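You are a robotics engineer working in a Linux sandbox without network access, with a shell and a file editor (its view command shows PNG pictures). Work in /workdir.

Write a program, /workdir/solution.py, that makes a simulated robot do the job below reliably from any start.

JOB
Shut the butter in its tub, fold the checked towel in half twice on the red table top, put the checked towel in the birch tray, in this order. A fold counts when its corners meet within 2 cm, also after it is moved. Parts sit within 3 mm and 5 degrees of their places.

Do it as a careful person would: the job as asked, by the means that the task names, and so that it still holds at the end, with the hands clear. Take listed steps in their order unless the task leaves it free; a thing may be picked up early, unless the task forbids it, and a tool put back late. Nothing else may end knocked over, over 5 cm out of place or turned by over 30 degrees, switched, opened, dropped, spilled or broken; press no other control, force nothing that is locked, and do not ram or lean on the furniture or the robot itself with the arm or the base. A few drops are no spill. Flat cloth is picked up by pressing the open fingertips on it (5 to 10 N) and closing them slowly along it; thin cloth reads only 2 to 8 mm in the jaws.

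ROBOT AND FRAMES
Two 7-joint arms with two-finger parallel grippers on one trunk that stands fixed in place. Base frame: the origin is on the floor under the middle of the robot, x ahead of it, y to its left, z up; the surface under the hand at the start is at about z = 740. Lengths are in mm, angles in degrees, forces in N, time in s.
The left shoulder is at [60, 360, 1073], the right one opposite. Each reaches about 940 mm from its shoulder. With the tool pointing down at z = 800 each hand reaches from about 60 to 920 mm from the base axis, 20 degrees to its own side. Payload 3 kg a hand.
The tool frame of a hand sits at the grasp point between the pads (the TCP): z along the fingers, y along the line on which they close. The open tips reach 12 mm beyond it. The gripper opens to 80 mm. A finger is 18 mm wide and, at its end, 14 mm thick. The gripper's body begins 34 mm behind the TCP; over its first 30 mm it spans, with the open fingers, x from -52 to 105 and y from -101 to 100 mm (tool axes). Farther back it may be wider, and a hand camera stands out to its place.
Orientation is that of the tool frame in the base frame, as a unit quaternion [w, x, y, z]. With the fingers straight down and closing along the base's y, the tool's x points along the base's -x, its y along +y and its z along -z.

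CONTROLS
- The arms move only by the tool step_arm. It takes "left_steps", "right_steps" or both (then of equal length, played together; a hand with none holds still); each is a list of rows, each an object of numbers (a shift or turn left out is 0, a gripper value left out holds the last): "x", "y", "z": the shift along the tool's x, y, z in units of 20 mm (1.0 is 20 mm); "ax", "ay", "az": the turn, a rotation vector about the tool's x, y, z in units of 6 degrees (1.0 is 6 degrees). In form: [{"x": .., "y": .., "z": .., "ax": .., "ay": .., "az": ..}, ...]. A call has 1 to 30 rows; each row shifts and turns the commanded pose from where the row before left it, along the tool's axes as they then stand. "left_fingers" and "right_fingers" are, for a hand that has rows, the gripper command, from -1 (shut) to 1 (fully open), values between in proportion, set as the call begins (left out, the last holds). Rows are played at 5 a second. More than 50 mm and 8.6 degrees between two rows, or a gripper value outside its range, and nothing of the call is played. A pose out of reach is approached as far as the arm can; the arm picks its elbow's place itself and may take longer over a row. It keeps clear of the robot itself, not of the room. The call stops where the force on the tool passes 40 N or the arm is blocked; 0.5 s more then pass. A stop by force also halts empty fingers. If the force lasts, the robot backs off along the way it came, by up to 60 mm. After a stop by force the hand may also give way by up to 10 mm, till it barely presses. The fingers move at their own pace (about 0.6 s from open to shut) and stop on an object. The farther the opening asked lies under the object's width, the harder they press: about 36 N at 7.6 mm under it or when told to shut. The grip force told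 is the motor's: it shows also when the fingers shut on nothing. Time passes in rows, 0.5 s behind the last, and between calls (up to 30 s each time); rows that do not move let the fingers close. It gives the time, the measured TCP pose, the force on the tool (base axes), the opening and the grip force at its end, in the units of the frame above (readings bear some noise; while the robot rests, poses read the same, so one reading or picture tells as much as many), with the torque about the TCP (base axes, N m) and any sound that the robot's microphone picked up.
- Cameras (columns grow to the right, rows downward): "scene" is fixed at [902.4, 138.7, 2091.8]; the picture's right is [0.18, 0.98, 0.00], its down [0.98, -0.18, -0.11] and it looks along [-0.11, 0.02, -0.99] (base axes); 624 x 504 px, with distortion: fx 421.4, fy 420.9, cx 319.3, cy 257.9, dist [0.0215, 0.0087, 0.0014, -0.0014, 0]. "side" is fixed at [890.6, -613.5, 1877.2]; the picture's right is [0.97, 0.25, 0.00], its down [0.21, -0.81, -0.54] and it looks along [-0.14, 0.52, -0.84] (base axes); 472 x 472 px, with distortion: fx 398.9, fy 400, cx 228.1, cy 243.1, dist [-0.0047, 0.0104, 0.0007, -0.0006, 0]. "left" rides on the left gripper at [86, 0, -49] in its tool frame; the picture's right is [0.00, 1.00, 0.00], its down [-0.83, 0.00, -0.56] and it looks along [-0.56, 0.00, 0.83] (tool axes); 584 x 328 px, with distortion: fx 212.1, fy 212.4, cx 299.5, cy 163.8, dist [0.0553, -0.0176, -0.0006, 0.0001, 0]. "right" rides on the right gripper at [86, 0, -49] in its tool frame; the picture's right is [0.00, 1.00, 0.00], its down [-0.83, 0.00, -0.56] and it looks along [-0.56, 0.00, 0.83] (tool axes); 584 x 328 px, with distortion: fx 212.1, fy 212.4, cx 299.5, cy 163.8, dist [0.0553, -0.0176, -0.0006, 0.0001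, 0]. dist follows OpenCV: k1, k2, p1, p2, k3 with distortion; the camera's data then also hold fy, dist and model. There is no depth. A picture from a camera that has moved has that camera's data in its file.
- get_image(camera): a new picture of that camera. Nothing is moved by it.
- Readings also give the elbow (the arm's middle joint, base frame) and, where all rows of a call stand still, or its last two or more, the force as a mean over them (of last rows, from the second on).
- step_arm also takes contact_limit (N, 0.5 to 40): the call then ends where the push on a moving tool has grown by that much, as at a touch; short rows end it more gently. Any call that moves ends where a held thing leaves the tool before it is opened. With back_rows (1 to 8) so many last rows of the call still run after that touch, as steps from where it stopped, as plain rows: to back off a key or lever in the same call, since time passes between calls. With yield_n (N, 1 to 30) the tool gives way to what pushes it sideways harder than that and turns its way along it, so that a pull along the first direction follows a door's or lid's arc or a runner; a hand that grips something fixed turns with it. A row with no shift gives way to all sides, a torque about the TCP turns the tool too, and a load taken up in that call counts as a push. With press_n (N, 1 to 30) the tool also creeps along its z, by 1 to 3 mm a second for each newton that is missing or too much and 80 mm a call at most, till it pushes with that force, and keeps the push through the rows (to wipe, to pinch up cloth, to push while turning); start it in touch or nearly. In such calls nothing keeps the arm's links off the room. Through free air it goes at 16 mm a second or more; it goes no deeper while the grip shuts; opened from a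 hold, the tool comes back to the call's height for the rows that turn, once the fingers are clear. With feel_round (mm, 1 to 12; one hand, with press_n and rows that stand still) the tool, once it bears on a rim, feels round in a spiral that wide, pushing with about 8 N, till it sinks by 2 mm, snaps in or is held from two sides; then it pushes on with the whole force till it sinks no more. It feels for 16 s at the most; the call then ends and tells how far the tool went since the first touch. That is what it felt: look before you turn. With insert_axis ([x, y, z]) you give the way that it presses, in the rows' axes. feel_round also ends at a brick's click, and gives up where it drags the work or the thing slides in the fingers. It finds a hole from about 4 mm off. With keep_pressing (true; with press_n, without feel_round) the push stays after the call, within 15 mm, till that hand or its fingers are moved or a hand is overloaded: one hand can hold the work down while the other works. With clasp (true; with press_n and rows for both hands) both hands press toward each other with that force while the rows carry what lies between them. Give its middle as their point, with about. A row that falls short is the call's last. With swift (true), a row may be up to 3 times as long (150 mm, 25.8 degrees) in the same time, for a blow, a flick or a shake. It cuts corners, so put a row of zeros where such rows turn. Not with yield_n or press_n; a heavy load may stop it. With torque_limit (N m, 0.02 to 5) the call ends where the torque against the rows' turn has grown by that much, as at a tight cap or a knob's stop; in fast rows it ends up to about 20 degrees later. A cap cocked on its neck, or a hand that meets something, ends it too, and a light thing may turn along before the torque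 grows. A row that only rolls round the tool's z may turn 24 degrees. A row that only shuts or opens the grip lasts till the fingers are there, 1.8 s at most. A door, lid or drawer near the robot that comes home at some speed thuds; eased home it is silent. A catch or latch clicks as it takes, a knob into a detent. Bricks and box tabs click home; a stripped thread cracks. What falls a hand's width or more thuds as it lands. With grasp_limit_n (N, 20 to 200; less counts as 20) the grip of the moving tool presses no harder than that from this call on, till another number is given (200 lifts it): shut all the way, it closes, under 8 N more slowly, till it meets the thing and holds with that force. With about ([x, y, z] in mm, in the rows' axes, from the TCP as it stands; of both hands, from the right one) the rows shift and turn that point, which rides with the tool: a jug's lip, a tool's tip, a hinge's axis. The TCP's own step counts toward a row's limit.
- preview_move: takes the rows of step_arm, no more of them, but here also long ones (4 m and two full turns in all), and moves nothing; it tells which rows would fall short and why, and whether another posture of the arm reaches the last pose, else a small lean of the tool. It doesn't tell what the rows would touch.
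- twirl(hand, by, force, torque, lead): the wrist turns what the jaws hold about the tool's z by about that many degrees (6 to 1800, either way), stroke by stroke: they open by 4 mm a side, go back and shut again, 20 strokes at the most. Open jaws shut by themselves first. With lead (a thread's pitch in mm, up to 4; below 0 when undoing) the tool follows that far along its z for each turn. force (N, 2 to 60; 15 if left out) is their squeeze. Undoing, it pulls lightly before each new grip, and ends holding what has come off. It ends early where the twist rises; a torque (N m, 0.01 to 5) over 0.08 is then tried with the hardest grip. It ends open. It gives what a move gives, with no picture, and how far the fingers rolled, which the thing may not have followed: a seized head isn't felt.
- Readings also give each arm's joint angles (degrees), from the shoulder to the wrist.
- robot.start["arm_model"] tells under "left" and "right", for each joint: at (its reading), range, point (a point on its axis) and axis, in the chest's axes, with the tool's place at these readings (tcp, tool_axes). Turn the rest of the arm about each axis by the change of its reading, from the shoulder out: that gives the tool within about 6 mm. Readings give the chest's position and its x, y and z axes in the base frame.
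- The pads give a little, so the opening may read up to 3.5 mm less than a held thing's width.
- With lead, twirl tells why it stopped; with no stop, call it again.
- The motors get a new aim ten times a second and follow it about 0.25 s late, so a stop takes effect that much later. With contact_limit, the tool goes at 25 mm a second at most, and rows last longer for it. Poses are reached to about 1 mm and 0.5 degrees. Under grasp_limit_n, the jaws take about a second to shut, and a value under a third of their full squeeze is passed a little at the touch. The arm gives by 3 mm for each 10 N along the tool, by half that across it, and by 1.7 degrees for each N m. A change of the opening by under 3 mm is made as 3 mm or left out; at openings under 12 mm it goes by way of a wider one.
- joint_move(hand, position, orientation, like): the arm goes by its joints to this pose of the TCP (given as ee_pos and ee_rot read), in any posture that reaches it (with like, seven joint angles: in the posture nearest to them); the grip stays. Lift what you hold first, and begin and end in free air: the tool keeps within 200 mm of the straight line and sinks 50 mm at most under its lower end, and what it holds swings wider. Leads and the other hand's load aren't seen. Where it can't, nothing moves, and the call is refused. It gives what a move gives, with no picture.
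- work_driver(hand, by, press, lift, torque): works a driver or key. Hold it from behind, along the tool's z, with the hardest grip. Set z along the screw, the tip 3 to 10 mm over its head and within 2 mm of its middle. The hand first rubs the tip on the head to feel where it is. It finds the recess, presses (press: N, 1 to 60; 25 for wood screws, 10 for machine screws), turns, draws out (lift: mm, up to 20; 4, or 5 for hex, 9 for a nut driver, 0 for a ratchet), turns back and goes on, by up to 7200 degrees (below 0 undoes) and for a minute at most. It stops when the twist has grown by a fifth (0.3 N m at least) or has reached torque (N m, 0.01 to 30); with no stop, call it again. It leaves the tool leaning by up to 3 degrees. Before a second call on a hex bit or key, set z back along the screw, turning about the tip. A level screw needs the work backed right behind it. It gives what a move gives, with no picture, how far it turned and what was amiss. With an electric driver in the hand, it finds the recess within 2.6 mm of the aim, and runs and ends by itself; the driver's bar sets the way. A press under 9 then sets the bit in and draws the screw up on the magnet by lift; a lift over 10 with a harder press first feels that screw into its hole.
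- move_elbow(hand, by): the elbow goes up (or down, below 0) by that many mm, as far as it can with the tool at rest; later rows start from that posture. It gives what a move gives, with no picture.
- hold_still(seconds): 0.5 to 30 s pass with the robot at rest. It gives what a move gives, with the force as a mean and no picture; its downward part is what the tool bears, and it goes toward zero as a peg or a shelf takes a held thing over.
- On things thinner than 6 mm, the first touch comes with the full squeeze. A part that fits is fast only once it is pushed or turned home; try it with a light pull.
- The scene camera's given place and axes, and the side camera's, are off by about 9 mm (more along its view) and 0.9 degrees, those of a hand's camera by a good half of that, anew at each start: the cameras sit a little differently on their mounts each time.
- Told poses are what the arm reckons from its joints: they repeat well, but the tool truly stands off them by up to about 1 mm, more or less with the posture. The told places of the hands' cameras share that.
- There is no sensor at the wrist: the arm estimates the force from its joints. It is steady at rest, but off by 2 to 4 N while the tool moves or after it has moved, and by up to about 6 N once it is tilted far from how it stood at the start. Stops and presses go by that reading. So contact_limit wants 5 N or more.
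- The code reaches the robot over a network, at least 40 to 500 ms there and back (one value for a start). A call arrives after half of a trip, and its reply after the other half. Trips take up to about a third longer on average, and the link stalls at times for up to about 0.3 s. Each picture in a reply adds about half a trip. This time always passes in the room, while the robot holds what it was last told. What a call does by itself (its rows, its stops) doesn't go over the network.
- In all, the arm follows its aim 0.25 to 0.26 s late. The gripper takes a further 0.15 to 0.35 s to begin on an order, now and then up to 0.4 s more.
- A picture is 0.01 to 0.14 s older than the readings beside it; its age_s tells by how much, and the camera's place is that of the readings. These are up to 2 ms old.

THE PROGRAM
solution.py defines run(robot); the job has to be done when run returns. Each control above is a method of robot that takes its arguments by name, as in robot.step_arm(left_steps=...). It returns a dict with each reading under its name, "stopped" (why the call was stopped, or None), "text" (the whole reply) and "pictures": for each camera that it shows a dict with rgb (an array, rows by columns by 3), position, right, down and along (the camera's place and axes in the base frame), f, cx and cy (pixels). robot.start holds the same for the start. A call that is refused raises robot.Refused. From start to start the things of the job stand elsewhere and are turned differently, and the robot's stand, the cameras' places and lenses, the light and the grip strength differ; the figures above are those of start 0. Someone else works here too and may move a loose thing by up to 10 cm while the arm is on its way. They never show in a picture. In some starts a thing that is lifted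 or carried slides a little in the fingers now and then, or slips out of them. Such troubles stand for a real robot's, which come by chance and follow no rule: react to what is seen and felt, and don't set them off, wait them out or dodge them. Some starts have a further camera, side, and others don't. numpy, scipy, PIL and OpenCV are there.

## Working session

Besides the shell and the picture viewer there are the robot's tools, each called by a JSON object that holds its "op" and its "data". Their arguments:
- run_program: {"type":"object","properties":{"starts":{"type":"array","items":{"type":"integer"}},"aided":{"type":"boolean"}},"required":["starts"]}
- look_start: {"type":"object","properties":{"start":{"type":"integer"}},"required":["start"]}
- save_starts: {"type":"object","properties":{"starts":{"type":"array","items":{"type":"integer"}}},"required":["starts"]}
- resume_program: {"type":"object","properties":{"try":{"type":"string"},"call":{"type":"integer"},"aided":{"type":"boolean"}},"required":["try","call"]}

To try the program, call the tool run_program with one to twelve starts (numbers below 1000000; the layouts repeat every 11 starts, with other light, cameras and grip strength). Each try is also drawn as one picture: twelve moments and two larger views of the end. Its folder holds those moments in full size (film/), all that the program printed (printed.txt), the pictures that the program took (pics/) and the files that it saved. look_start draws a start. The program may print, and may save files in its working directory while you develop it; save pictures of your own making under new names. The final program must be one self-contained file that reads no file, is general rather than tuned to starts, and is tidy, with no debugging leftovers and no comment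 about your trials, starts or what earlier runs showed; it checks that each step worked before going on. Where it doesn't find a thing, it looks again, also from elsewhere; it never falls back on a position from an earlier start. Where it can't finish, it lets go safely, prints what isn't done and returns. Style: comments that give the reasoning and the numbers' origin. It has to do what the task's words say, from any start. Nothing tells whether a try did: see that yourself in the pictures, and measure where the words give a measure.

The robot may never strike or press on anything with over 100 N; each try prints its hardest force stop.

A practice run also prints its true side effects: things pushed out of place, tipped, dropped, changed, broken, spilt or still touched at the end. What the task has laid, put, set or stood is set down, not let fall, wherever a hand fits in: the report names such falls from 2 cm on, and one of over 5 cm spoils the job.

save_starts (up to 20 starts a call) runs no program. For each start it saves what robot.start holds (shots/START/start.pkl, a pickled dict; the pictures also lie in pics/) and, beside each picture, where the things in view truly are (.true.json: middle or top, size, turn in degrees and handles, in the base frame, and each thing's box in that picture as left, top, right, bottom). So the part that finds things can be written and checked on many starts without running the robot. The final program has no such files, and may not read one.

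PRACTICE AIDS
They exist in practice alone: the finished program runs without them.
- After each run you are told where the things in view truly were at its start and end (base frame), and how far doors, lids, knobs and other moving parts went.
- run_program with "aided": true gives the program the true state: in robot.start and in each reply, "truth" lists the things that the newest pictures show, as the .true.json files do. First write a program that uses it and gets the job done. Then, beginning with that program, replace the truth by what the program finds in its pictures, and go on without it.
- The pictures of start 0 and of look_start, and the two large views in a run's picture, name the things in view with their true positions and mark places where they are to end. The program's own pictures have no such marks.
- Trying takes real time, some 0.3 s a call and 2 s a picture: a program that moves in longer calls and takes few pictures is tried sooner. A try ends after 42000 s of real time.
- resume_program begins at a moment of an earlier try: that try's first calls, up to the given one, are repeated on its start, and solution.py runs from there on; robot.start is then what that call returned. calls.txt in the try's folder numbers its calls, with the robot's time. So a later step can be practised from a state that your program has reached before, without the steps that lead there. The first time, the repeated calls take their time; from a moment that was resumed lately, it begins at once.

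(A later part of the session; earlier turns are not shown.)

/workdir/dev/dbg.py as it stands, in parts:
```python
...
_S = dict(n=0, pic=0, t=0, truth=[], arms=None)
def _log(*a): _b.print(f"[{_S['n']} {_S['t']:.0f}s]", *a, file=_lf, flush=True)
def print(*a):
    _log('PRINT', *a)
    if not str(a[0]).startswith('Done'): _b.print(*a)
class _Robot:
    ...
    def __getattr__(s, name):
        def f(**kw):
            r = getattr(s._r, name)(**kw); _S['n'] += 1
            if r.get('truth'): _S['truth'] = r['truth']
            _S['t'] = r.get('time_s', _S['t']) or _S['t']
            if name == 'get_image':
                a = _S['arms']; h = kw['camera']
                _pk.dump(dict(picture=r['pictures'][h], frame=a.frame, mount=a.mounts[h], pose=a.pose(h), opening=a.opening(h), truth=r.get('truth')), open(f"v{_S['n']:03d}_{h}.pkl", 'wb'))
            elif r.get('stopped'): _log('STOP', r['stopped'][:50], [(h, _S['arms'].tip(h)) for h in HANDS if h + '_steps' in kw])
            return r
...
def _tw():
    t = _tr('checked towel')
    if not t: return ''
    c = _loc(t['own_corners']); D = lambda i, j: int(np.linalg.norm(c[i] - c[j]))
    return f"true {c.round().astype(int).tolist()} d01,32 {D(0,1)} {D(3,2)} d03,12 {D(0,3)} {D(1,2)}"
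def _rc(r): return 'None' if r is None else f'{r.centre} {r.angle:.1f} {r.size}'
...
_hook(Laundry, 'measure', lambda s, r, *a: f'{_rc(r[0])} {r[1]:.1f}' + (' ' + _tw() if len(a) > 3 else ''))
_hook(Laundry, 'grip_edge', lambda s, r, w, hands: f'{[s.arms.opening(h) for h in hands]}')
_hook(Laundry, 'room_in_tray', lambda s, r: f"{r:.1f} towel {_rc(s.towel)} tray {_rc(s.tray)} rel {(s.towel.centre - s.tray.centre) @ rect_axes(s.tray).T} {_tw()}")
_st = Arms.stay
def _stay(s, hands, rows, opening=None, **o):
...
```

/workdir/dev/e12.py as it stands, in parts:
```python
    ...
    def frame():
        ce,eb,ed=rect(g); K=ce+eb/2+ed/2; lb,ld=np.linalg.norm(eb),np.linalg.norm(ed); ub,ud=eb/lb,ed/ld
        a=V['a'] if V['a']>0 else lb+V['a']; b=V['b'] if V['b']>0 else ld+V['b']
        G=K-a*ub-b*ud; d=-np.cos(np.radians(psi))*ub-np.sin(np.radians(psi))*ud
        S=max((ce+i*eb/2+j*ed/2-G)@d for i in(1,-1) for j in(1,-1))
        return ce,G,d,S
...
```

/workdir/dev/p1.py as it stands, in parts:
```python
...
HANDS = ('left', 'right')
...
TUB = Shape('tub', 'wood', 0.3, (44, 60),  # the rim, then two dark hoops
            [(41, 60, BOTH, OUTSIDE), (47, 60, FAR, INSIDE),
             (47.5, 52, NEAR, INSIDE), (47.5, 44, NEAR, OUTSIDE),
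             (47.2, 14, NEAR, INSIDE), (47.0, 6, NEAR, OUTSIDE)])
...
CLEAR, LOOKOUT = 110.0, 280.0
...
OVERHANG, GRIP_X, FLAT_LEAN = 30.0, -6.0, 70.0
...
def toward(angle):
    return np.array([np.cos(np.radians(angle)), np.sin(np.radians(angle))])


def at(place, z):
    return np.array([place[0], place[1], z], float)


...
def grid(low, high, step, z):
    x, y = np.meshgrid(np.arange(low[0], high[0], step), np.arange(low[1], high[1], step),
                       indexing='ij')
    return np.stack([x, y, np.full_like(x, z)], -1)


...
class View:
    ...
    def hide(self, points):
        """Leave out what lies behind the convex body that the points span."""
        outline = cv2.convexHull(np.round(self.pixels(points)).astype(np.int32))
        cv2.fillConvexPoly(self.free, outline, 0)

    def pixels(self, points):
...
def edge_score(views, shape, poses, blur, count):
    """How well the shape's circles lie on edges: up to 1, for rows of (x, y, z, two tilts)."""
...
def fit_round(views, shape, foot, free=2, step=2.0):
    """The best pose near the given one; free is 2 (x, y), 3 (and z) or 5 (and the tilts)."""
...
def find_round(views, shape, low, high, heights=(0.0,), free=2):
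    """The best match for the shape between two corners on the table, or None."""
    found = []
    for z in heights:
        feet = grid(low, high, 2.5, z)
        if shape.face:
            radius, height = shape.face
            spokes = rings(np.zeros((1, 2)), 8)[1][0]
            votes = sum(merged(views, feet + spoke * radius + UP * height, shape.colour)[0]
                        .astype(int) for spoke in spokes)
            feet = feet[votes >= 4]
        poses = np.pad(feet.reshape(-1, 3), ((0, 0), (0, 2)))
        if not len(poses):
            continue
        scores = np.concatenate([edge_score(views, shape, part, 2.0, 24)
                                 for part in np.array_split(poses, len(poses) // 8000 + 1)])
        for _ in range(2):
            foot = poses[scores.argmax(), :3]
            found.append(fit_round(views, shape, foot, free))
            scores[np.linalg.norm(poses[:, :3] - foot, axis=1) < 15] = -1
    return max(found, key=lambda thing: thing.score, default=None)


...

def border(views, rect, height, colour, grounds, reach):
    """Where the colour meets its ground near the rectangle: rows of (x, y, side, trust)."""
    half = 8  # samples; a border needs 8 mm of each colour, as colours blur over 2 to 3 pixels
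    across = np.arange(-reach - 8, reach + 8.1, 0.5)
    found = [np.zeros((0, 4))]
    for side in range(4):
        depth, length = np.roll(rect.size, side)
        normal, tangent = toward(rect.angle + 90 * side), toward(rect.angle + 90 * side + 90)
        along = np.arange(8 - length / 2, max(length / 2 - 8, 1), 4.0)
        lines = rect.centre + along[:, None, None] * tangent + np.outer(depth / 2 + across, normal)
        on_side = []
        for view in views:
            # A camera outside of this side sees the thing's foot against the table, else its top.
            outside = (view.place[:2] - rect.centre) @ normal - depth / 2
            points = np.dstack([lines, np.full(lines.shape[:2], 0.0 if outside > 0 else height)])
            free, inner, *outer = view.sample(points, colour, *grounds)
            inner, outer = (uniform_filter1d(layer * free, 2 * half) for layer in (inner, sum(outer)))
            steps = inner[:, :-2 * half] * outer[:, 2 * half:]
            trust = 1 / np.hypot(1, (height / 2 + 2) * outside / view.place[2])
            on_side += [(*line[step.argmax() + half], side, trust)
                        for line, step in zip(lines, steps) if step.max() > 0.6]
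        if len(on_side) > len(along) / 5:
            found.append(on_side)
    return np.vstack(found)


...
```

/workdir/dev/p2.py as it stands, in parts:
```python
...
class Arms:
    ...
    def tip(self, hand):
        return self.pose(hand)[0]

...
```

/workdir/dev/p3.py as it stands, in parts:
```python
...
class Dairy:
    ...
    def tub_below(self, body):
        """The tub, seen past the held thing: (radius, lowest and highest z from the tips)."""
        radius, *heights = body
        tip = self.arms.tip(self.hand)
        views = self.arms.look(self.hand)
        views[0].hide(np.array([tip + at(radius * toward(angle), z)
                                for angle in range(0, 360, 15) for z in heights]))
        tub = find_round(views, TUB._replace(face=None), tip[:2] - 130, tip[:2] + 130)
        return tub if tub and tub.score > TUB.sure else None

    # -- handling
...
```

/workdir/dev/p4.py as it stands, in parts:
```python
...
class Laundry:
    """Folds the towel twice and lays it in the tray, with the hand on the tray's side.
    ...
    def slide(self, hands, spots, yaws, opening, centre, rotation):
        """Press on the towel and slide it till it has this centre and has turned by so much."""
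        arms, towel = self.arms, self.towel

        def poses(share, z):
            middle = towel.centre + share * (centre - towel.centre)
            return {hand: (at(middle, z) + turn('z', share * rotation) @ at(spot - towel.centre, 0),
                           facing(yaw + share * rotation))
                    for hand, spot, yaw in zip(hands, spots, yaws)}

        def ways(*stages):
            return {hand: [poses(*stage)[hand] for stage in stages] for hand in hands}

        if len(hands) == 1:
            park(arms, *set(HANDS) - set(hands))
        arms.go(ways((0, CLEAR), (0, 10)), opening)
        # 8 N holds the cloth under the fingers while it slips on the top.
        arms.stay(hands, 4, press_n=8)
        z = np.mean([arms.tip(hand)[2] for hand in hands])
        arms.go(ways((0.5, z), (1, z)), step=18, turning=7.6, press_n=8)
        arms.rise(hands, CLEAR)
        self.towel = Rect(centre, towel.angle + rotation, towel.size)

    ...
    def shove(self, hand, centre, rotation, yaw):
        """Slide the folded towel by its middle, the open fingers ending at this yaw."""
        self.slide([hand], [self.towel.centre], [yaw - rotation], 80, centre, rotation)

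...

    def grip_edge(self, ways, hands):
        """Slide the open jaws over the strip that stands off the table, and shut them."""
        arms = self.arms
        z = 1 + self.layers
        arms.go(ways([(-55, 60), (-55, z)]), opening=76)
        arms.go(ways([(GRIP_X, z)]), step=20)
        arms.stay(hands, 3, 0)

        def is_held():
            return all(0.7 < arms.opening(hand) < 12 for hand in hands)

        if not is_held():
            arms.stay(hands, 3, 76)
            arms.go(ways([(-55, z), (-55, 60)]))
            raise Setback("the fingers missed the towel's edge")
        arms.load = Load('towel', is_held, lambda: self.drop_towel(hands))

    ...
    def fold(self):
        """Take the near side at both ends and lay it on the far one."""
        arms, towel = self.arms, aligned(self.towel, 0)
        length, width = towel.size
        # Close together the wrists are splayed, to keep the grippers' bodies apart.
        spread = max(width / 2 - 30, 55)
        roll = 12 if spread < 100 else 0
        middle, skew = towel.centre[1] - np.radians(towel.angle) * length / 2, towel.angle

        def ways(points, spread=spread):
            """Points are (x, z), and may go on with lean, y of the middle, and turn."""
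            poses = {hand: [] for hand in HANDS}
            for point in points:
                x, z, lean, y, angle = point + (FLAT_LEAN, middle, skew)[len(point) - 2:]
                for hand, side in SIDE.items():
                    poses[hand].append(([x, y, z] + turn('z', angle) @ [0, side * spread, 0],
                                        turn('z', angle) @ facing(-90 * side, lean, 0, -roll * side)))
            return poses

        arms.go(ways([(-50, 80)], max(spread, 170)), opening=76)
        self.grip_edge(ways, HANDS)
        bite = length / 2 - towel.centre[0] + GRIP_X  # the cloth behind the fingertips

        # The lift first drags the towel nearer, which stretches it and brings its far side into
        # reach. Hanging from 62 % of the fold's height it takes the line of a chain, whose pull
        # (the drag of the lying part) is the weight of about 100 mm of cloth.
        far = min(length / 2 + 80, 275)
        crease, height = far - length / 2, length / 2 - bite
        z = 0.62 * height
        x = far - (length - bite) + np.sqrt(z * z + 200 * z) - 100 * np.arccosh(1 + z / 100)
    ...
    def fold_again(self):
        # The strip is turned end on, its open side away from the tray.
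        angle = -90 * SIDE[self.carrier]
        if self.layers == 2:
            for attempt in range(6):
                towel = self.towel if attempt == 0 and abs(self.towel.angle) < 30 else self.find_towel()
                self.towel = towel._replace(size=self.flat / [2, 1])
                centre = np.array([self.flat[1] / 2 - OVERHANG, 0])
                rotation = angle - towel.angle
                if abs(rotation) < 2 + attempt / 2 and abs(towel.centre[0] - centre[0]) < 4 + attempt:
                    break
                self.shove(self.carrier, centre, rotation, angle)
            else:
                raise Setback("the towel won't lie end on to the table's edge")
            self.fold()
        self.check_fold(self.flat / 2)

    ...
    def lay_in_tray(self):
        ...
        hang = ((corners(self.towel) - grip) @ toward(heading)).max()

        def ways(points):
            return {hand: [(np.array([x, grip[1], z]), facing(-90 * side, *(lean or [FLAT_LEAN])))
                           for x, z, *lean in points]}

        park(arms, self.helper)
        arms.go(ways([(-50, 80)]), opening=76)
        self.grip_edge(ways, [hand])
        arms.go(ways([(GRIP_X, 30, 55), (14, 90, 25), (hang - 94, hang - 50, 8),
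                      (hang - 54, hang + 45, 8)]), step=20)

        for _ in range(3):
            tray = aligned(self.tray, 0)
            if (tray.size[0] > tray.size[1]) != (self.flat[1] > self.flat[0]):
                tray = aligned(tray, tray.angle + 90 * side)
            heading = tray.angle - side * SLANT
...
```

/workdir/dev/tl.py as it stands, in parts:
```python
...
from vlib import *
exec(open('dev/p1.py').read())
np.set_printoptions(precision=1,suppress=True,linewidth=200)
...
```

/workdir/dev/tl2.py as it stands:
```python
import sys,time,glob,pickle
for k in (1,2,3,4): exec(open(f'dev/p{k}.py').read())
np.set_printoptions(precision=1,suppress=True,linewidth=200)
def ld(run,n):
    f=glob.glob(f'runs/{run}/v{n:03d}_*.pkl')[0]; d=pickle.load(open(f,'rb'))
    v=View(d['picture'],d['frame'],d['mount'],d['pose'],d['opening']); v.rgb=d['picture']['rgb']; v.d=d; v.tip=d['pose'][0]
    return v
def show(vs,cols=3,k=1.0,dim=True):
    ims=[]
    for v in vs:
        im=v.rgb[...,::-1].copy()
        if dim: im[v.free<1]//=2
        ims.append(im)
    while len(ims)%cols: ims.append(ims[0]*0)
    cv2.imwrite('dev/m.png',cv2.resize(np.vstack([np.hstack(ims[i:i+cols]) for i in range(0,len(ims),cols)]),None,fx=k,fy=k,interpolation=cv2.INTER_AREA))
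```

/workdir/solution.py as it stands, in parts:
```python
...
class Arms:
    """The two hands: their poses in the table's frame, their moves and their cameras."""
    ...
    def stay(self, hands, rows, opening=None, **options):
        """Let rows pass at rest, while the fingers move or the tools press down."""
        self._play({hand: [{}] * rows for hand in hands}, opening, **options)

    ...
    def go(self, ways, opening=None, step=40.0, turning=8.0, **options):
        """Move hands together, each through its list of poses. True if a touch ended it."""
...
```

View /workdir/runs/022_start25/film.png

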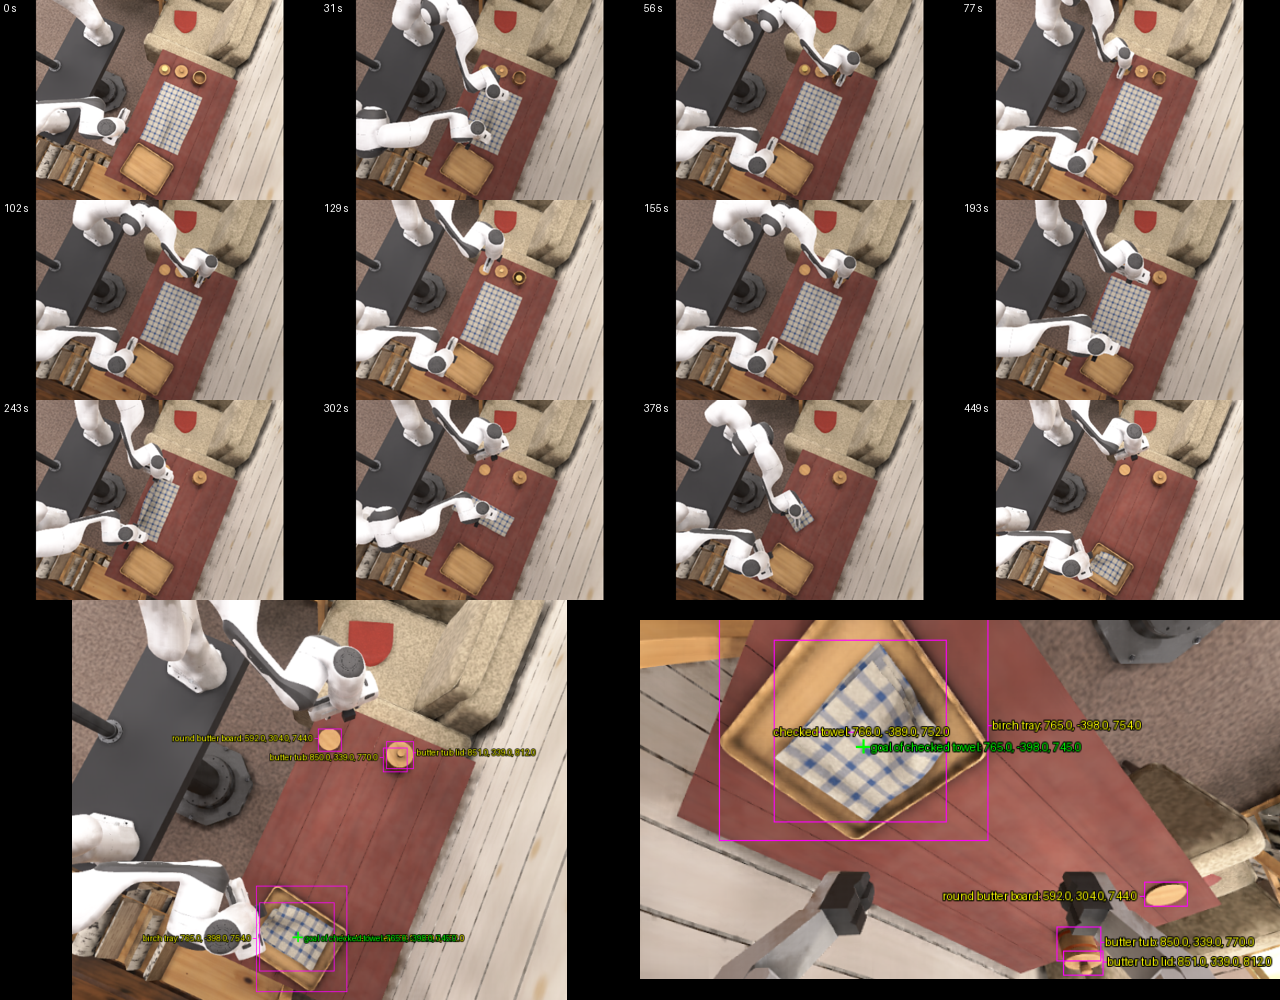

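```bash
cd /workdir; for s in 0 20; do grep "find_towel\|grip_edge\|press 8\|room" runs/022_start$s/log.txt | sed 's/true \[\[.*\]\]//; s/(array(\[ *[-0-9. ]*, *[-0-9. ]*,//g' | cut -c1-170; echo; done; grep -B3 "slipped" runs/022_start20/log.txt | cut -c1-150;  cat > dev/t5.py <<'EOF'
exec(open('dev/tl2.py').read())
for n in (91,125):
    v=ld('022_start0',n)
    v.hide(np.array([v.tip+at(50*toward(a),z) for a in range(0,360,15) for z in (-17,-4)]))
    r=fit_round([v],TUB,np.array([330.2,354.4,0])); print(r.foot,r.score)
    r=find_round([v],TUB._replace(face=None),v.tip[:2]-130,v.tip[:2]+130); print(r.foot,r.score)
EOF
python3 dev/t5.py
```

```text
[148 209s] find_towel [269.5  -7.6] 0.1 [306.2 459.9] stray 3.5  d01,32 298 308 d03,12 457 456
[150 214s] press 8 [   1.1]), 5.7),     1.6]), 2.5)]
[156 221s] find_towel [173.5  -4.2] 0.7 [318.9 457.3] stray 2.6  d01,32 317 316 d03,12 458 450
[158 226s] press 8 [   1.1]), 7.0),     1.4]), 4.7)]
[164 233s] find_towel [135.   -3.3] -0.4 [309.9 456.6] stray 2.4  d01,32 313 314 d03,12 458 451
[166 238s] press 8 [   1.3]), 6.1),     1.6]), 1.1)]
[172 244s] find_towel [133.4  -3.5] -0.3 [304.3 455.8] stray 2.2  d01,32 311 311 d03,12 457 451
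[176 254s] grip_edge [2.0, 10.6]
[186 268s] find_towel [165.5  -0.4] -0.0 [161.  459.3] stray 2.5  d01,32 2 5 d03,12 451 450
[190 278s] press 8 [   2.3]), 8.4)]
[196 286s] find_towel [196.2   1.1] 85.6 [160.8 457.3] stray 1.2  d01,32 3 5 d03,12 449 447
[200 295s] press 8 [   2.1]), 8.4)]
[206 302s] find_towel [197.5   0.4] 87.2 [160.7 457.3] stray 1.3  d01,32 3 4 d03,12 449 447
[210 314s] grip_edge [2.8, 2.8]
[220 332s] find_towel [177.9  -0.7] 89.6 [161.6 227.4] stray 1.1  d01,32 2 10 d03,12 8 16
[228 342s] find_towel [178.1  -0.6] 89.5 [161.8 227.5] stray 1.1  d01,32 2 10 d03,12 8 16
[232 351s] press 8 [   3.3]), 8.9)]
[238 363s] find_towel [157.9 -21.9] 239.8 [160.2 233.1] stray 1.2  d01,32 2 10 d03,12 8 17
[242 371s] press 8 [   3.7]), 7.3)]
[248 378s] find_towel [ 97.1 -21.7] 239.4 [160.3 231.1] stray 1.1  d01,32 9 10 d03,12 8 22
[254 391s] grip_edge [4.8]
[265 420s] room_in_tray 20.2 towel [ 293.5 -397.2] 87.8 [164.7 235.5] tray [ 288.2 -403.8] -3.4 [305.7 236.5] rel [4.9 7. ]  d01,32 2 10 d03,12 8 19

[149 205s] find_towel [269.5  -6.7] -0.0 [306.  457.6] stray 3.9  d01,32 298 307 d03,12 457 456
[151 210s] press 8 [   1.2]), 9.0),     2.8]), 1.7)]
[157 217s] find_towel [173.7  -3.4] 1.4 [319.2 454.6] stray 2.6  d01,32 317 317 d03,12 459 450
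[159 222s] press 8 [   1.3]), 10.7),     1.6]), 6.2)]
[165 228s] find_towel [133.7  -1.8] 0.4 [312.  453.5] stray 2.5  d01,32 313 313 d03,12 457 450
[167 233s] press 8 [   1.3]), 8.4),     1.4]), 4.7)]
[173 239s] find_towel [132.8  -1.9] 0.2 [311.4 453.5] stray 2.5  d01,32 312 312 d03,12 458 450
[177 248s] grip_edge [2.0, 2.0]
[187 263s] find_towel [172.3  -2. ] 0.2 [160.4 456.8] stray 2.5  d01,32 2 3 d03,12 453 450
[191 272s] press 8 [   2.3]), 5.3)]
[197 281s] find_towel [197.7  -1.6] 85.4 [158.4 454.6] stray 1.0  d01,32 3 2 d03,12 451 448
[201 289s] press 8 [   2.3]), 4.7)]
[207 295s] find_towel [197.2   0.2] 87.3 [158.3 454.6] stray 0.9  d01,32 3 3 d03,12 449 445
[211 306s] grip_edge [2.8, 3.2]
[221 324s] find_towel [181.5  -8.8] 87.4 [157.6 227.9] stray 1.4  d01,32 3 2 d03,12 3 5
[229 334s] find_towel [181.5  -8.9] 87.4 [157.9 227.8] stray 1.3  d01,32 3 2 d03,12 3 5
[233 342s] press 8 [   3.7]), 9.0)]
[239 355s] find_towel [162.5 -21. ] 238.8 [156.3 232.5] stray 1.3  d01,32 3 2 d03,12 3 6
[243 363s] press 8 [   3.7]), 9.1)]
[249 370s] find_towel [ 96.9 -20.2] 240.5 [156.5 228.8] stray 1.2  d01,32 8 3 d03,12 4 12
[255 382s] grip_edge [4.4]
[266 410s] room_in_tray 11.4 towel [ 263.8 -410.3] 93.8 [162.8 233.3] tray [ 259.1 -422.6] 0.4 [305.3 236.7] rel [ 4.8 12.2]  d01,32 2 5 d03,12 5 10

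[86 120s] inspect lid [198.2 327.3   0.6] sc 0.87 tilt 0.4 err [-0.9 -0.9  0.9] ttilt 0
[89 124s] in_hand lid [ -0.    0.5 -19.9] true (array([  1.6,   1.4, -21.1]), 0)
[91 128s] STOP stopped in row 5 (left hand): the held thing left  [('left', array([197.5, 326.8,  20.8]))]
[91 128s] PRINT Setback: the lid slipped out of the fingers.
[101 140s] inspect lid [198.8 321.7   0.3] sc 0.87 tilt 0.5 err [-1.2 -0.5  0.6] ttilt 0
[104 144s] in_hand lid [ -1.    0.5 -20.7] true (array([  0.9,   0.8, -22. ]), 0)
[106 148s] STOP stopped in row 4 (left hand): the held thing left  [('left', array([199.2, 321.4,  21.6]))]
[106 148s] PRINT Setback: the lid slipped out of the fingers.
[328.9 354.6   0. ] 0.39962560176088857
[284.7 382.    0. ] 0.1391976818893895
[328.7 354.9   0. ] 0.4299592325371798
[328.6 355.    0. ] 0.4273491068002963
```

```bash
cd /workdir; cat >> dev/tl2.py <<'EOF'
def plan(v,lo,hi,z=3,step=.6):
    P=grid(lo,hi,step,z); px=v.pixels(P).astype(np.float32)
    return cv2.remap(v.rgb[...,::-1].copy(),px,None,cv2.INTER_CUBIC)[::-1,::-1]
EOF
cat > dev/t5.py <<'EOF'
exec(open('dev/tl2.py').read())
ims=[]
for r,n in (('022_start25',213),('022_start25',241),('022_start0',219),('022_start0',247)):
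    ims.append(plan(ld(r,n),(-60,-130),(330,130)))
cv2.imwrite('dev/m.png',np.hstack(ims))
EOF
python3 dev/t5.py
```

```text
(no output)
```

View /workdir/dev/m.png

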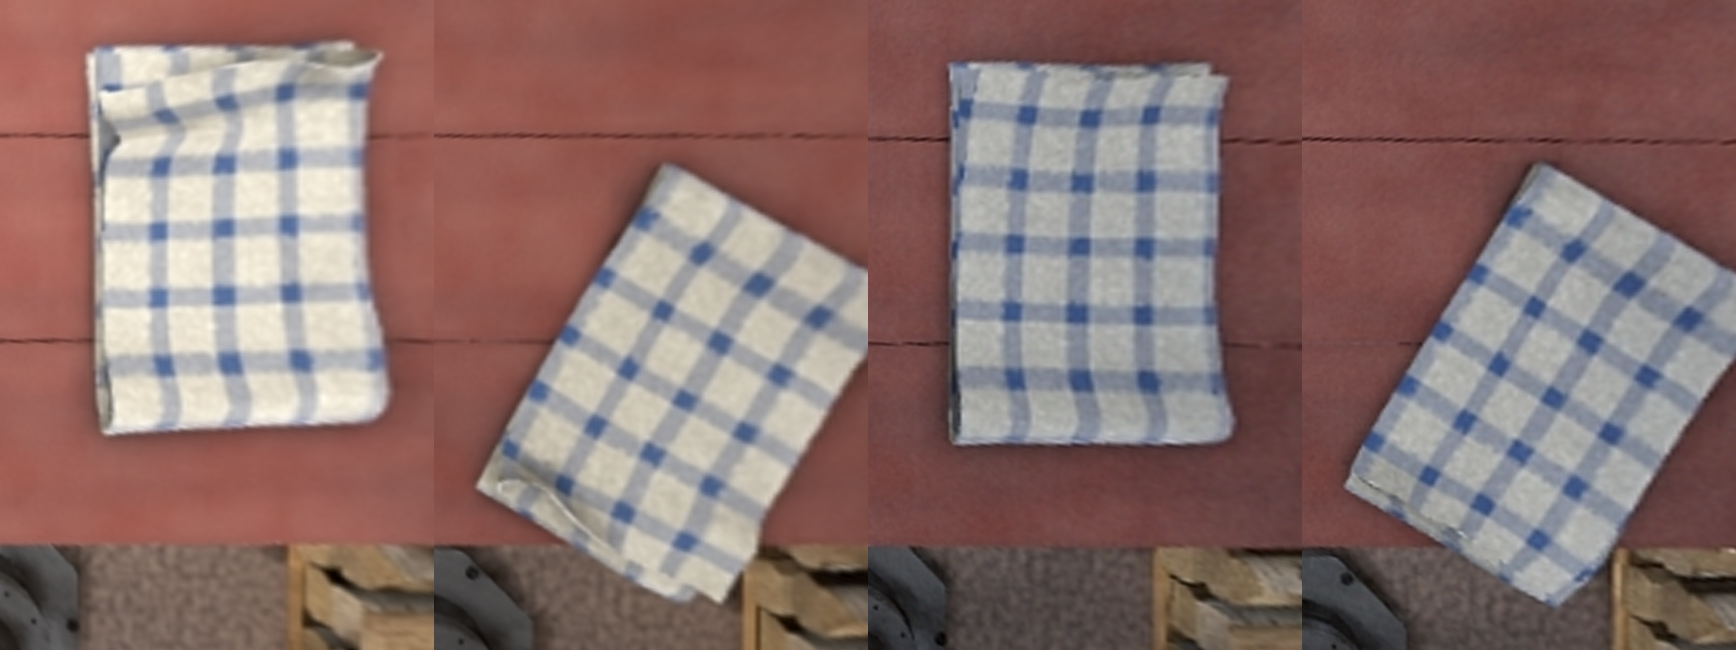

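```bash
cd /workdir; cat > dev/t5.py <<'EOF'
exec(open('dev/tl2.py').read())
v=ld('022_start0',91)
v.hide(np.array([v.tip+at(50*toward(a),z) for a in range(0,360,15) for z in (-17,-4)]))
for blur in (1,2,3):
    P=np.array([[328.9+d,354.6,0,0,0] for d in np.arange(-4,4.1,.5)]); print(blur,(edge_score([v],TUB,P,blur,24)*100).round())
EOF
python3 dev/t5.py
```

```text
1 [ -5.  -5. -10. -14. -15.  -9.   7.  31.  41.  37.  29.  10.  -9. -26. -34. -33. -26.]
2 [-12. -16. -17. -10.   4.  21.  28.  28.  26.  23.  19.  13.  -0. -13. -22. -29. -32.]
3 [-20. -14.  -0.  23.  30.  26.  19.  12.   6.  -2.  -5.  -4.  -1.   2.  -1.  -4. -16.]
```

```bash
cd /workdir; python3 - <<'EOF'
s=open('dev/p1.py').read()
s=s.replace("feet = grid(low, high, 2.5, z)","feet = grid(low, high, 2.0, z)")
s=s.replace("""        for _ in range(2):
            foot = poses[scores.argmax(), :3]""","""        for _ in range(2 if shape.face else 6):
            foot = poses[scores.argmax(), :3]""")
s=s.replace("def border(views, rect, height, colour, grounds, reach):","def border(views, rect, height, colour, grounds, reach):")
s=s.replace("""                        for line, step in zip(lines, steps) if step.max() > 0.6]
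""","""                        for line, step in zip(lines, steps)
                        if step.max() > 0.6 and line[step.argmax() + half, 0] > 4]
""")
s=s.replace('''    """Where the colour meets its ground near the rectangle: rows of (x, y, side, trust)."""''','''    """Where the colour meets its ground near the rectangle: rows of (x, y, side, trust).

    What hangs over the near edge is left out, as its height isn't known.
    """''')
open('dev/p1.py','w').write(s)
s=open('dev/p3.py').read()
s=s.replace("""        tub = find_round(views, TUB._replace(face=None), tip[:2] - 130, tip[:2] + 130)
        return tub if tub and tub.score > TUB.sure else None
""","""        for reach in (8, 130):
            tub = find_round(views, TUB._replace(face=None), tip[:2] - reach, tip[:2] + reach)
            if tub.score > TUB.sure:
                return tub
        return None
""")
open('dev/p3.py','w').write(s)
s=open('dev/p4.py').read()
s=s.replace("""        arms.go(ways((0, CLEAR), (0, 10)), opening)
        # 8 N holds the cloth under the fingers while it slips on the top.
        arms.stay(hands, 4, press_n=8)
""","""        arms.go(ways((0, CLEAR), (0, 20)), opening)
        arms.go(ways((0, 0.7 * self.layers)), step=10)
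        # 9 N holds the cloth under the fingers while it slips on the top.
        arms.stay(hands, 4, press_n=9)
""").replace("step=18, turning=7.6, press_n=8)","step=18, turning=7.6, press_n=9)")
s=s.replace("""        arms.stay(hands, 3, 0)

        def is_held():""","""        arms.stay(hands, 6, 0)

        def is_held():""")
s=s.replace("""                self.shove(self.carrier, centre, rotation, angle)
""","""                # The long strip bends, and follows some 4 degrees short.
                rotation += 4 * np.sign(rotation) * (abs(rotation) > 1)
                self.shove(self.carrier, centre, rotation, angle)
""")
s=s.replace("""        middle, skew = towel.centre[1] - np.radians(towel.angle) * length / 2, towel.angle
""","""        middle, skew = towel.centre[1] - np.radians(towel.angle) * length / 2, towel.angle
        grip_x = GRIP_X - spread * abs(np.radians(skew))
""")
s=s.replace("self.grip_edge(ways, HANDS)","self.grip_edge(ways, HANDS, grip_x)").replace("bite = length / 2 - towel.centre[0] + GRIP_X","bite = length / 2 - towel.centre[0] + grip_x")
s=s.replace("def grip_edge(self, ways, hands):","def grip_edge(self, ways, hands, x):").replace("arms.go(ways([(GRIP_X, z)]), step=20)","arms.go(ways([(x, z)]), step=20)").replace("self.grip_edge(ways, [hand])","self.grip_edge(ways, [hand], GRIP_X)")
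open('dev/p4.py','w').write(s)
s=open('dev/dbg.py').read()
s=s.replace("""[(h, _S['arms'].tip(h)) for h in HANDS if h + '_steps' in kw])""","""[(h, r[h + '_ee_pos'], r[h + '_ft_force']) for h in HANDS if h + '_steps' in kw])
            if _S.get('trace') and name == 'step_arm': _log('  tr', _S['trace'], [(np.array(r[h + '_ee_pos']) - _S['arms'].frame[0], r[h + '_grip_width']) for h in HANDS if h + '_steps' in kw], _tw())""")
s=s.replace("lambda s, r, w, hands: f'","lambda s, r, w, hands, x: f'")
s=s.replace("_st = Arms.stay","""def _trace(name):
    f = getattr(Laundry, name)
    def g(s, *a):
        _S['trace'] = f'{name}{s.layers}'
        try: return f(s, *a)
        finally: _S['trace'] = None
    setattr(Laundry, name, g)
_trace('fold'); _trace('lay_in_tray')
_sl = Laundry.slide
def _slide(s, hands, spots, yaws, opening, centre, rotation):
    _log('slide', _rc(s.towel), 'by', centre - s.towel.centre, round(rotation, 1)); _sl(s, hands, spots, yaws, opening, centre, rotation)
Laundry.slide = _slide
_st = Arms.stay""")
open('dev/dbg.py','w').write(s)
EOF
cat dev/p[1-4].py dev/dbg.py > solution.py
cat > dev/sum.py <<'EOF'
import sys,glob,re,json,numpy as np
def cs(l): return np.array(json.loads(re.search(r'true (\[\[.*\]\])',l).group(1)))
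def errs(c,k):
    D=lambda i,j:int(np.linalg.norm(c[i]-c[j]))
    return (D(0,1),D(3,2)) if k==1 else (D(0,1),D(3,2),D(0,3),D(1,2),max(D(0,2),D(1,3)))
for d in sorted(glob.glob(f'runs/{sys.argv[1]}_*'),key=lambda d:int(d.split('start')[1])):
    L=open(d+'/log.txt').read().splitlines(); out=[d.split('start')[1]]; last=None; n=0; grips=[]
    for l in L:
        if 'true [[' in l: last=cs(l)
        if '] slide' in l: n+=1
        if 'grip_edge' in l: grips=l.split('grip_edge')[1].strip()
        if 'close_on_butter' in l: out.append('b'+'/'.join(l.split()[-2:]))
        if 'Done: fold the' in l: out.append(f'| s{n} {grips} F1 {errs(last,1)}'); n=0
        if 'Done: fold it' in l: out.append(f'| s{n} {grips} F2 {errs(last,2)}'); n=0
        if 'room_in_tray' in l: out.append(f"| s{n} {grips} T {errs(last,2)} room {l.split()[3]} rel {re.search(r'rel (.*?]) ',l).group(1)}"); n=0
    print(*out)
EOF
```

```text
(no output)
```

{"op": "run_program", "data": {"starts": [1,2,3,4,21,22,24,30,34,40], "aided": true}}

```text
start 1: the program ran to its end; ended at 441 s after 288 calls; force stops 0; side effects: none; picture: runs/023_start1/film.png
truly, at the start (base frame, mm): butter tub middle [860.0, 335.0, 770.0], turned -53.0 degrees; fluted butter pat middle [580.0, 341.0, 766.0], turned -80.0 degrees; butter tub lid middle [719.0, 302.0, 759.0], turned -82.0 degrees; checked towel middle [780.0, -5.0, 742.0], its own corners [[631.0, -233.0, 741.0], [929.0, -232.0, 741.0], [933.0, 224.0, 741.0], [625.0, 224.0, 741.0]], 98% lying open; red table top top [820.0, -55.0, 740.0], turned -90.0 degrees; birch tray top [810.0, -401.0, 745.0], turned -84.0 degrees; round butter board middle [580.0, 341.0, 744.0], turned -80.0 degrees
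truly, at the end (base frame, mm): butter tub middle [860.0, 335.0, 770.0], turned -54.0 degrees; fluted butter pat middle [859.0, 335.0, 770.0], turned -81.0 degrees; butter tub lid middle [860.0, 335.0, 811.0], turned -81.0 degrees; checked towel middle [812.0, -398.0, 748.0], its own corners [[712.0, -486.0, 748.0], [711.0, -492.0, 747.0], [724.0, -479.0, 755.0], [716.0, -487.0, 749.0]], 27% lying open; red table top top [820.0, -55.0, 740.0], turned -90.0 degrees; birch tray top [810.0, -401.0, 745.0], turned -84.0 degrees; round butter board middle [580.0, 341.0, 744.0], turned -80.0 degrees; birch tray middle [810.0, -401.0, 754.0], turned -84.0 degrees
Setback: the butter isn't in the tub.
Setback: the fingers missed the towel's edge.
Setback: the fingers missed the towel's edge.
Setback: the fingers missed the towel's edge.

start 2: the program ran to its end; ended at 351 s after 221 calls; force stops 0; side effects: none; picture: runs/023_start2/film.png
truly, at the start (base frame, mm): butter tub middle [848.0, 311.0, 770.0], turned -70.0 degrees; fluted butter pat middle [583.0, 322.0, 766.0], turned -89.0 degrees; butter tub lid middle [713.0, 372.0, 759.0], turned -81.0 degrees; checked towel middle [780.0, -5.0, 742.0], its own corners [[631.0, -233.0, 741.0], [929.0, -232.0, 741.0], [933.0, 224.0, 741.0], [625.0, 224.0, 741.0]], 98% lying open; red table top top [820.0, -55.0, 740.0], turned -90.0 degrees; birch tray top [711.0, -382.0, 745.0], turned -92.0 degrees; round butter board middle [583.0, 322.0, 744.0], turned -89.0 degrees; birch tray middle [711.0, -382.0, 754.0], turned -92.0 degrees
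truly, at the end (base frame, mm): butter tub middle [849.0, 312.0, 770.0], turned -69.0 degrees; fluted butter pat middle [848.0, 313.0, 770.0], turned -89.0 degrees; butter tub lid middle [849.0, 312.0, 812.0], turned -81.0 degrees; checked towel middle [708.0, -375.0, 748.0], its own corners [[596.0, -450.0, 748.0], [598.0, -458.0, 746.0], [607.0, -442.0, 751.0], [600.0, -443.0, 750.0]], 28% lying open; red table top top [820.0, -55.0, 740.0], turned -90.0 degrees; birch tray top [711.0, -382.0, 745.0], turned -92.0 degrees; round butter board middle [583.0, 322.0, 744.0], turned -89.0 degrees; birch tray middle [711.0, -382.0, 754.0], turned -92.0 degrees

start 3: the program ran to its end; ended at 351 s after 233 calls; force stops 0; side effects: none; picture: runs/023_start3/film.png
truly, at the start (base frame, mm): butter tub middle [850.0, 339.0, 770.0], turned -54.0 degrees; fluted butter pat middle [592.0, 304.0, 766.0], turned -72.0 degrees; butter tub lid middle [711.0, 342.0, 759.0], turned -90.0 degrees; checked towel middle [780.0, -5.0, 742.0], its own corners [[631.0, -233.0, 741.0], [929.0, -232.0, 741.0], [933.0, 224.0, 741.0], [625.0, 224.0, 741.0]], 98% lying open; red table top top [820.0, -55.0, 740.0], turned -90.0 degrees; birch tray top [765.0, -398.0, 745.0], turned -99.0 degrees; round butter board middle [592.0, 304.0, 744.0], turned -72.0 degrees; birch tray middle [765.0, -398.0, 754.0], turned -99.0 degrees
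truly, at the end (base frame, mm): butter tub middle [851.0, 339.0, 770.0], turned -54.0 degrees; fluted butter pat middle [849.0, 339.0, 770.0], turned -72.0 degrees; butter tub lid middle [851.0, 339.0, 812.0], turned -91.0 degrees; checked towel middle [763.0, -394.0, 749.0], its own corners [[643.0, -449.0, 748.0], [644.0, -459.0, 747.0], [650.0, -453.0, 750.0], [646.0, -453.0, 749.0]], 27% lying open; red table top top [820.0, -55.0, 740.0], turned -90.0 degrees; birch tray top [765.0, -398.0, 745.0], turned -99.0 degrees; round butter board middle [592.0, 304.0, 744.0], turned -72.0 degrees; birch tray middle [765.0, -398.0, 754.0], turned -99.0 degrees
Setback: the fingers missed the towel's edge.

start 4: the program ran to its end; ended at 420 s after 273 calls; force stops 0; side effects: none; picture: runs/023_start4/film.png
truly, at the start (base frame, mm): butter tub middle [853.0, 336.0, 770.0], turned -69.0 degrees; fluted butter pat middle [583.0, 374.0, 766.0], turned -94.0 degrees; butter tub lid middle [711.0, 365.0, 759.0], turned -83.0 degrees; checked towel middle [780.0, -5.0, 742.0], its own corners [[631.0, -233.0, 741.0], [929.0, -232.0, 741.0], [933.0, 224.0, 741.0], [625.0, 224.0, 741.0]], 98% lying open; red table top top [820.0, -55.0, 740.0], turned -90.0 degrees; birch tray top [728.0, -390.0, 745.0], turned -76.0 degrees; round butter board middle [583.0, 374.0, 744.0], turned -94.0 degrees; birch tray middle [728.0, -390.0, 754.0], turned -76.0 degrees
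truly, at the end (base frame, mm): butter tub middle [840.0, 321.0, 770.0], turned -65.0 degrees; fluted butter pat middle [840.0, 322.0, 770.0], turned -93.0 degrees; butter tub lid middle [840.0, 321.0, 812.0], turned -83.0 degrees; checked towel middle [727.0, -387.0, 749.0], its own corners [[635.0, -485.0, 748.0], [639.0, -496.0, 746.0], [648.0, -483.0, 751.0], [645.0, -483.0, 749.0]], 27% lying open; red table top top [820.0, -55.0, 740.0], turned -90.0 degrees; birch tray top [728.0, -390.0, 745.0], turned -76.0 degrees; round butter board middle [583.0, 374.0, 744.0], turned -94.0 degrees; birch tray middle [728.0, -390.0, 754.0], turned -76.0 degrees
Setback: the tub has been moved out of sight or reach.

start 21: the program ran to its end; ended at 484 s after 340 calls; force stops 1, the hardest at 40 N; side effects: none; picture: runs/023_start21/film.png
truly, at the start (base frame, mm): butter tub middle [851.0, 370.0, 770.0], turned -109.0 degrees; fluted butter pat middle [590.0, 354.0, 766.0], turned -101.0 degrees; butter tub lid middle [724.0, 372.0, 759.0], turned -87.0 degrees; checked towel middle [780.0, -5.0, 742.0], its own corners [[631.0, -233.0, 741.0], [929.0, -232.0, 741.0], [933.0, 224.0, 741.0], [625.0, 224.0, 741.0]], 98% lying open; red table top top [820.0, -55.0, 740.0], turned -90.0 degrees; birch tray top [769.0, -416.0, 745.0], turned -88.0 degrees; round butter board middle [590.0, 354.0, 744.0], turned -101.0 degrees; birch tray middle [769.0, -416.0, 754.0], turned -88.0 degrees
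truly, at the end (base frame, mm): butter tub middle [854.0, 372.0, 770.0], turned -109.0 degrees; fluted butter pat middle [854.0, 372.0, 770.0], turned -101.0 degrees; butter tub lid middle [854.0, 372.0, 812.0], turned -84.0 degrees; checked towel middle [590.0, -35.0, 762.0], its own corners [[740.0, -34.0, 753.0], [742.0, -28.0, 746.0], [507.0, 15.0, 788.0], [698.0, -62.0, 751.0]], 22% lying open; red table top top [820.0, -55.0, 740.0], turned -90.0 degrees; birch tray top [680.0, -66.0, 745.0], turned -78.0 degrees; birch tray middle [680.0, -66.0, 754.0], turned -78.0 degrees; round butter board middle [590.0, 354.0, 744.0], turned -101.0 degrees
Setback: the butter isn't between the fingers.
Setback: the towel lies over the rim of the tray.
Setback: a move was stopped: stopped in row 25 (right hand): the force on the tool passed its limit at 40 N (the readings are from after the stop); the commanded pose is now the measured one.
Setback: the fingers missed the towel's edge.
Setback: the towel lies over the rim of the tray.
Setback: the towel lies over the rim of the tray.
Setback: the towel lies over the rim of the tray.
Stopped, because it went wrong 6 times.
Not done: put it in the tray.

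start 22: the program ran to its end; ended at 349 s after 317 calls; force stops 0; side effects: none; picture: runs/023_start22/film.png
truly, at the start (base frame, mm): butter tub middle [840.0, 356.0, 770.0], turned -112.0 degrees; fluted butter pat middle [579.0, 287.0, 766.0], turned -77.0 degrees; butter tub lid middle [704.0, 378.0, 759.0], turned -96.0 degrees; checked towel middle [780.0, -5.0, 742.0], its own corners [[631.0, -233.0, 741.0], [929.0, -232.0, 741.0], [933.0, 224.0, 741.0], [625.0, 224.0, 741.0]], 98% lying open; red table top top [820.0, -55.0, 740.0], turned -90.0 degrees; birch tray top [799.0, -399.0, 745.0], turned -93.0 degrees; birch tray middle [799.0, -399.0, 754.0], turned -93.0 degrees
truly, at the end (base frame, mm): butter tub middle [840.0, 355.0, 770.0], turned -112.0 degrees; fluted butter pat middle [838.0, 355.0, 770.0], turned -76.0 degrees; butter tub lid middle [840.0, 355.0, 812.0], turned -96.0 degrees; checked towel middle [600.0, -18.0, 744.0], its own corners [[472.0, -17.0, 724.0], [475.0, -24.0, 713.0], [475.0, -26.0, 738.0], [471.0, -16.0, 733.0]], 26% lying open; red table top top [820.0, -55.0, 740.0], turned -90.0 degrees; birch tray top [799.0, -399.0, 745.0], turned -93.0 degrees; round butter board middle [579.0, 287.0, 744.0], turned -77.0 degrees; birch tray middle [799.0, -399.0, 754.0], turned -93.0 degrees
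Setback: the birch tray isn't to be seen.
Setback: the birch tray isn't to be seen.
Setback: the birch tray isn't to be seen.
Setback: the fingers missed the towel's edge.
Setback: the birch tray isn't to be seen.
Setback: the birch tray isn't to be seen.
Stopped, because it went wrong 6 times.
Not done: put it in the tray.

start 24: the program ran to its end; ended at 516 s after 288 calls; force stops 0; side effects: none; picture: runs/023_start24/film.png
truly, at the start (base frame, mm): butter tub middle [848.0, 311.0, 770.0], turned -70.0 degrees; fluted butter pat middle [583.0, 322.0, 766.0], turned -89.0 degrees; butter tub lid middle [713.0, 372.0, 759.0], turned -81.0 degrees; checked towel middle [780.0, -5.0, 742.0], its own corners [[631.0, -233.0, 741.0], [929.0, -232.0, 741.0], [933.0, 224.0, 741.0], [625.0, 224.0, 741.0]], 98% lying open; red table top top [820.0, -55.0, 740.0], turned -90.0 degrees; birch tray top [711.0, -382.0, 745.0], turned -92.0 degrees; round butter board middle [583.0, 322.0, 744.0], turned -89.0 degrees; birch tray middle [711.0, -382.0, 754.0], turned -92.0 degrees
truly, at the end (base frame, mm): butter tub middle [842.0, 326.0, 770.0], turned -65.0 degrees; fluted butter pat middle [840.0, 327.0, 770.0], turned -87.0 degrees; butter tub lid middle [842.0, 326.0, 812.0], turned -82.0 degrees; checked towel middle [708.0, -378.0, 749.0], its own corners [[593.0, -451.0, 748.0], [591.0, -458.0, 746.0], [606.0, -443.0, 751.0], [602.0, -442.0, 749.0]], 27% lying open; red table top top [820.0, -55.0, 740.0], turned -90.0 degrees; birch tray top [711.0, -382.0, 745.0], turned -92.0 degrees; round butter board middle [583.0, 322.0, 744.0], turned -89.0 degrees; birch tray middle [711.0, -382.0, 754.0], turned -92.0 degrees
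Setback: the tub has been moved out of sight or reach.

start 30: the program ran to its end; ended at 358 s after 247 calls; force stops 1, the hardest at 40 N; side effects: none; picture: runs/023_start30/film.png
truly, at the start (base frame, mm): butter tub middle [862.0, 368.0, 770.0], turned -68.0 degrees; fluted butter pat middle [590.0, 306.0, 766.0], turned -119.0 degrees; butter tub lid middle [729.0, 362.0, 759.0], turned -79.0 degrees; checked towel middle [780.0, -5.0, 742.0], its own corners [[631.0, -233.0, 741.0], [929.0, -232.0, 741.0], [933.0, 224.0, 741.0], [625.0, 224.0, 741.0]], 98% lying open; red table top top [820.0, -55.0, 740.0], turned -90.0 degrees; birch tray top [692.0, -371.0, 745.0], turned -87.0 degrees; round butter board middle [590.0, 306.0, 744.0], turned -119.0 degrees; birch tray middle [692.0, -371.0, 754.0], turned -87.0 degrees
truly, at the end (base frame, mm): butter tub middle [862.0, 367.0, 770.0], turned -67.0 degrees; fluted butter pat middle [862.0, 367.0, 770.0], turned -118.0 degrees; butter tub lid middle [862.0, 367.0, 811.0], turned -79.0 degrees; checked towel middle [691.0, -366.0, 749.0], its own corners [[588.0, -451.0, 748.0], [590.0, -460.0, 746.0], [595.0, -446.0, 755.0], [591.0, -449.0, 749.0]], 27% lying open; red table top top [820.0, -55.0, 740.0], turned -90.0 degrees; birch tray top [692.0, -371.0, 745.0], turned -87.0 degrees; round butter board middle [590.0, 306.0, 744.0], turned -119.0 degrees; birch tray middle [692.0, -371.0, 754.0], turned -87.0 degrees
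Setback: the butter isn't in the tub.
Setback: the fingers missed the towel's edge.

start 34: the program ran to its end; ended at 397 s after 246 calls; force stops 0; side effects: none; picture: runs/023_start34/film.png
truly, at the start (base frame, mm): butter tub middle [860.0, 335.0, 770.0], turned -53.0 degrees; fluted butter pat middle [580.0, 341.0, 766.0], turned -80.0 degrees; butter tub lid middle [719.0, 302.0, 759.0], turned -82.0 degrees; checked towel middle [780.0, -5.0, 742.0], its own corners [[631.0, -233.0, 741.0], [929.0, -232.0, 741.0], [933.0, 224.0, 741.0], [625.0, 224.0, 741.0]], 98% lying open; red table top top [820.0, -55.0, 740.0], turned -90.0 degrees; birch tray top [810.0, -401.0, 745.0], turned -84.0 degrees; round butter board middle [580.0, 341.0, 744.0], turned -80.0 degrees; birch tray middle [810.0, -401.0, 754.0], turned -84.0 degrees
truly, at the end (base frame, mm): butter tub middle [859.0, 335.0, 770.0], turned -52.0 degrees; fluted butter pat middle [858.0, 335.0, 770.0], turned -80.0 degrees; butter tub lid middle [859.0, 335.0, 812.0], turned -82.0 degrees; checked towel middle [813.0, -394.0, 749.0], its own corners [[709.0, -476.0, 749.0], [713.0, -489.0, 746.0], [719.0, -476.0, 752.0], [715.0, -477.0, 750.0]], 27% lying open; red table top top [820.0, -55.0, 740.0], turned -90.0 degrees; birch tray top [810.0, -401.0, 745.0], turned -84.0 degrees; round butter board middle [580.0, 341.0, 744.0], turned -80.0 degrees; birch tray middle [810.0, -401.0, 754.0], turned -84.0 degrees
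Setback: the butter isn't in the tub.

start 40: the program ran to its end; ended at 441 s after 236 calls; force stops 0; side effects: none; picture: runs/023_start40/film.png
truly, at the start (base frame, mm): butter tub middle [840.0, 325.0, 770.0], turned -83.0 degrees; fluted butter pat middle [571.0, 274.0, 766.0], turned -89.0 degrees; butter tub lid middle [688.0, 344.0, 759.0], turned -103.0 degrees; checked towel middle [780.0, -5.0, 742.0], its own corners [[631.0, -233.0, 741.0], [929.0, -232.0, 741.0], [933.0, 224.0, 741.0], [625.0, 224.0, 741.0]], 98% lying open; red table top top [820.0, -55.0, 740.0], turned -90.0 degrees; birch tray top [740.0, -403.0, 745.0], turned -84.0 degrees; round butter board middle [571.0, 274.0, 744.0], turned -89.0 degrees
truly, at the end (base frame, mm): butter tub middle [841.0, 326.0, 770.0], turned -83.0 degrees; fluted butter pat middle [841.0, 326.0, 770.0], turned -89.0 degrees; butter tub lid middle [841.0, 326.0, 812.0], turned -103.0 degrees; checked towel middle [739.0, -398.0, 749.0], its own corners [[634.0, -478.0, 748.0], [639.0, -492.0, 746.0], [645.0, -483.0, 750.0], [641.0, -483.0, 748.0]], 27% lying open; red table top top [820.0, -55.0, 740.0], turned -90.0 degrees; birch tray top [740.0, -403.0, 745.0], turned -84.0 degrees; round butter board middle [571.0, 274.0, 744.0], turned -89.0 degrees; birch tray middle [740.0, -403.0, 754.0], turned -84.0 degrees
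Setback: the butter isn't between the fingers.
```

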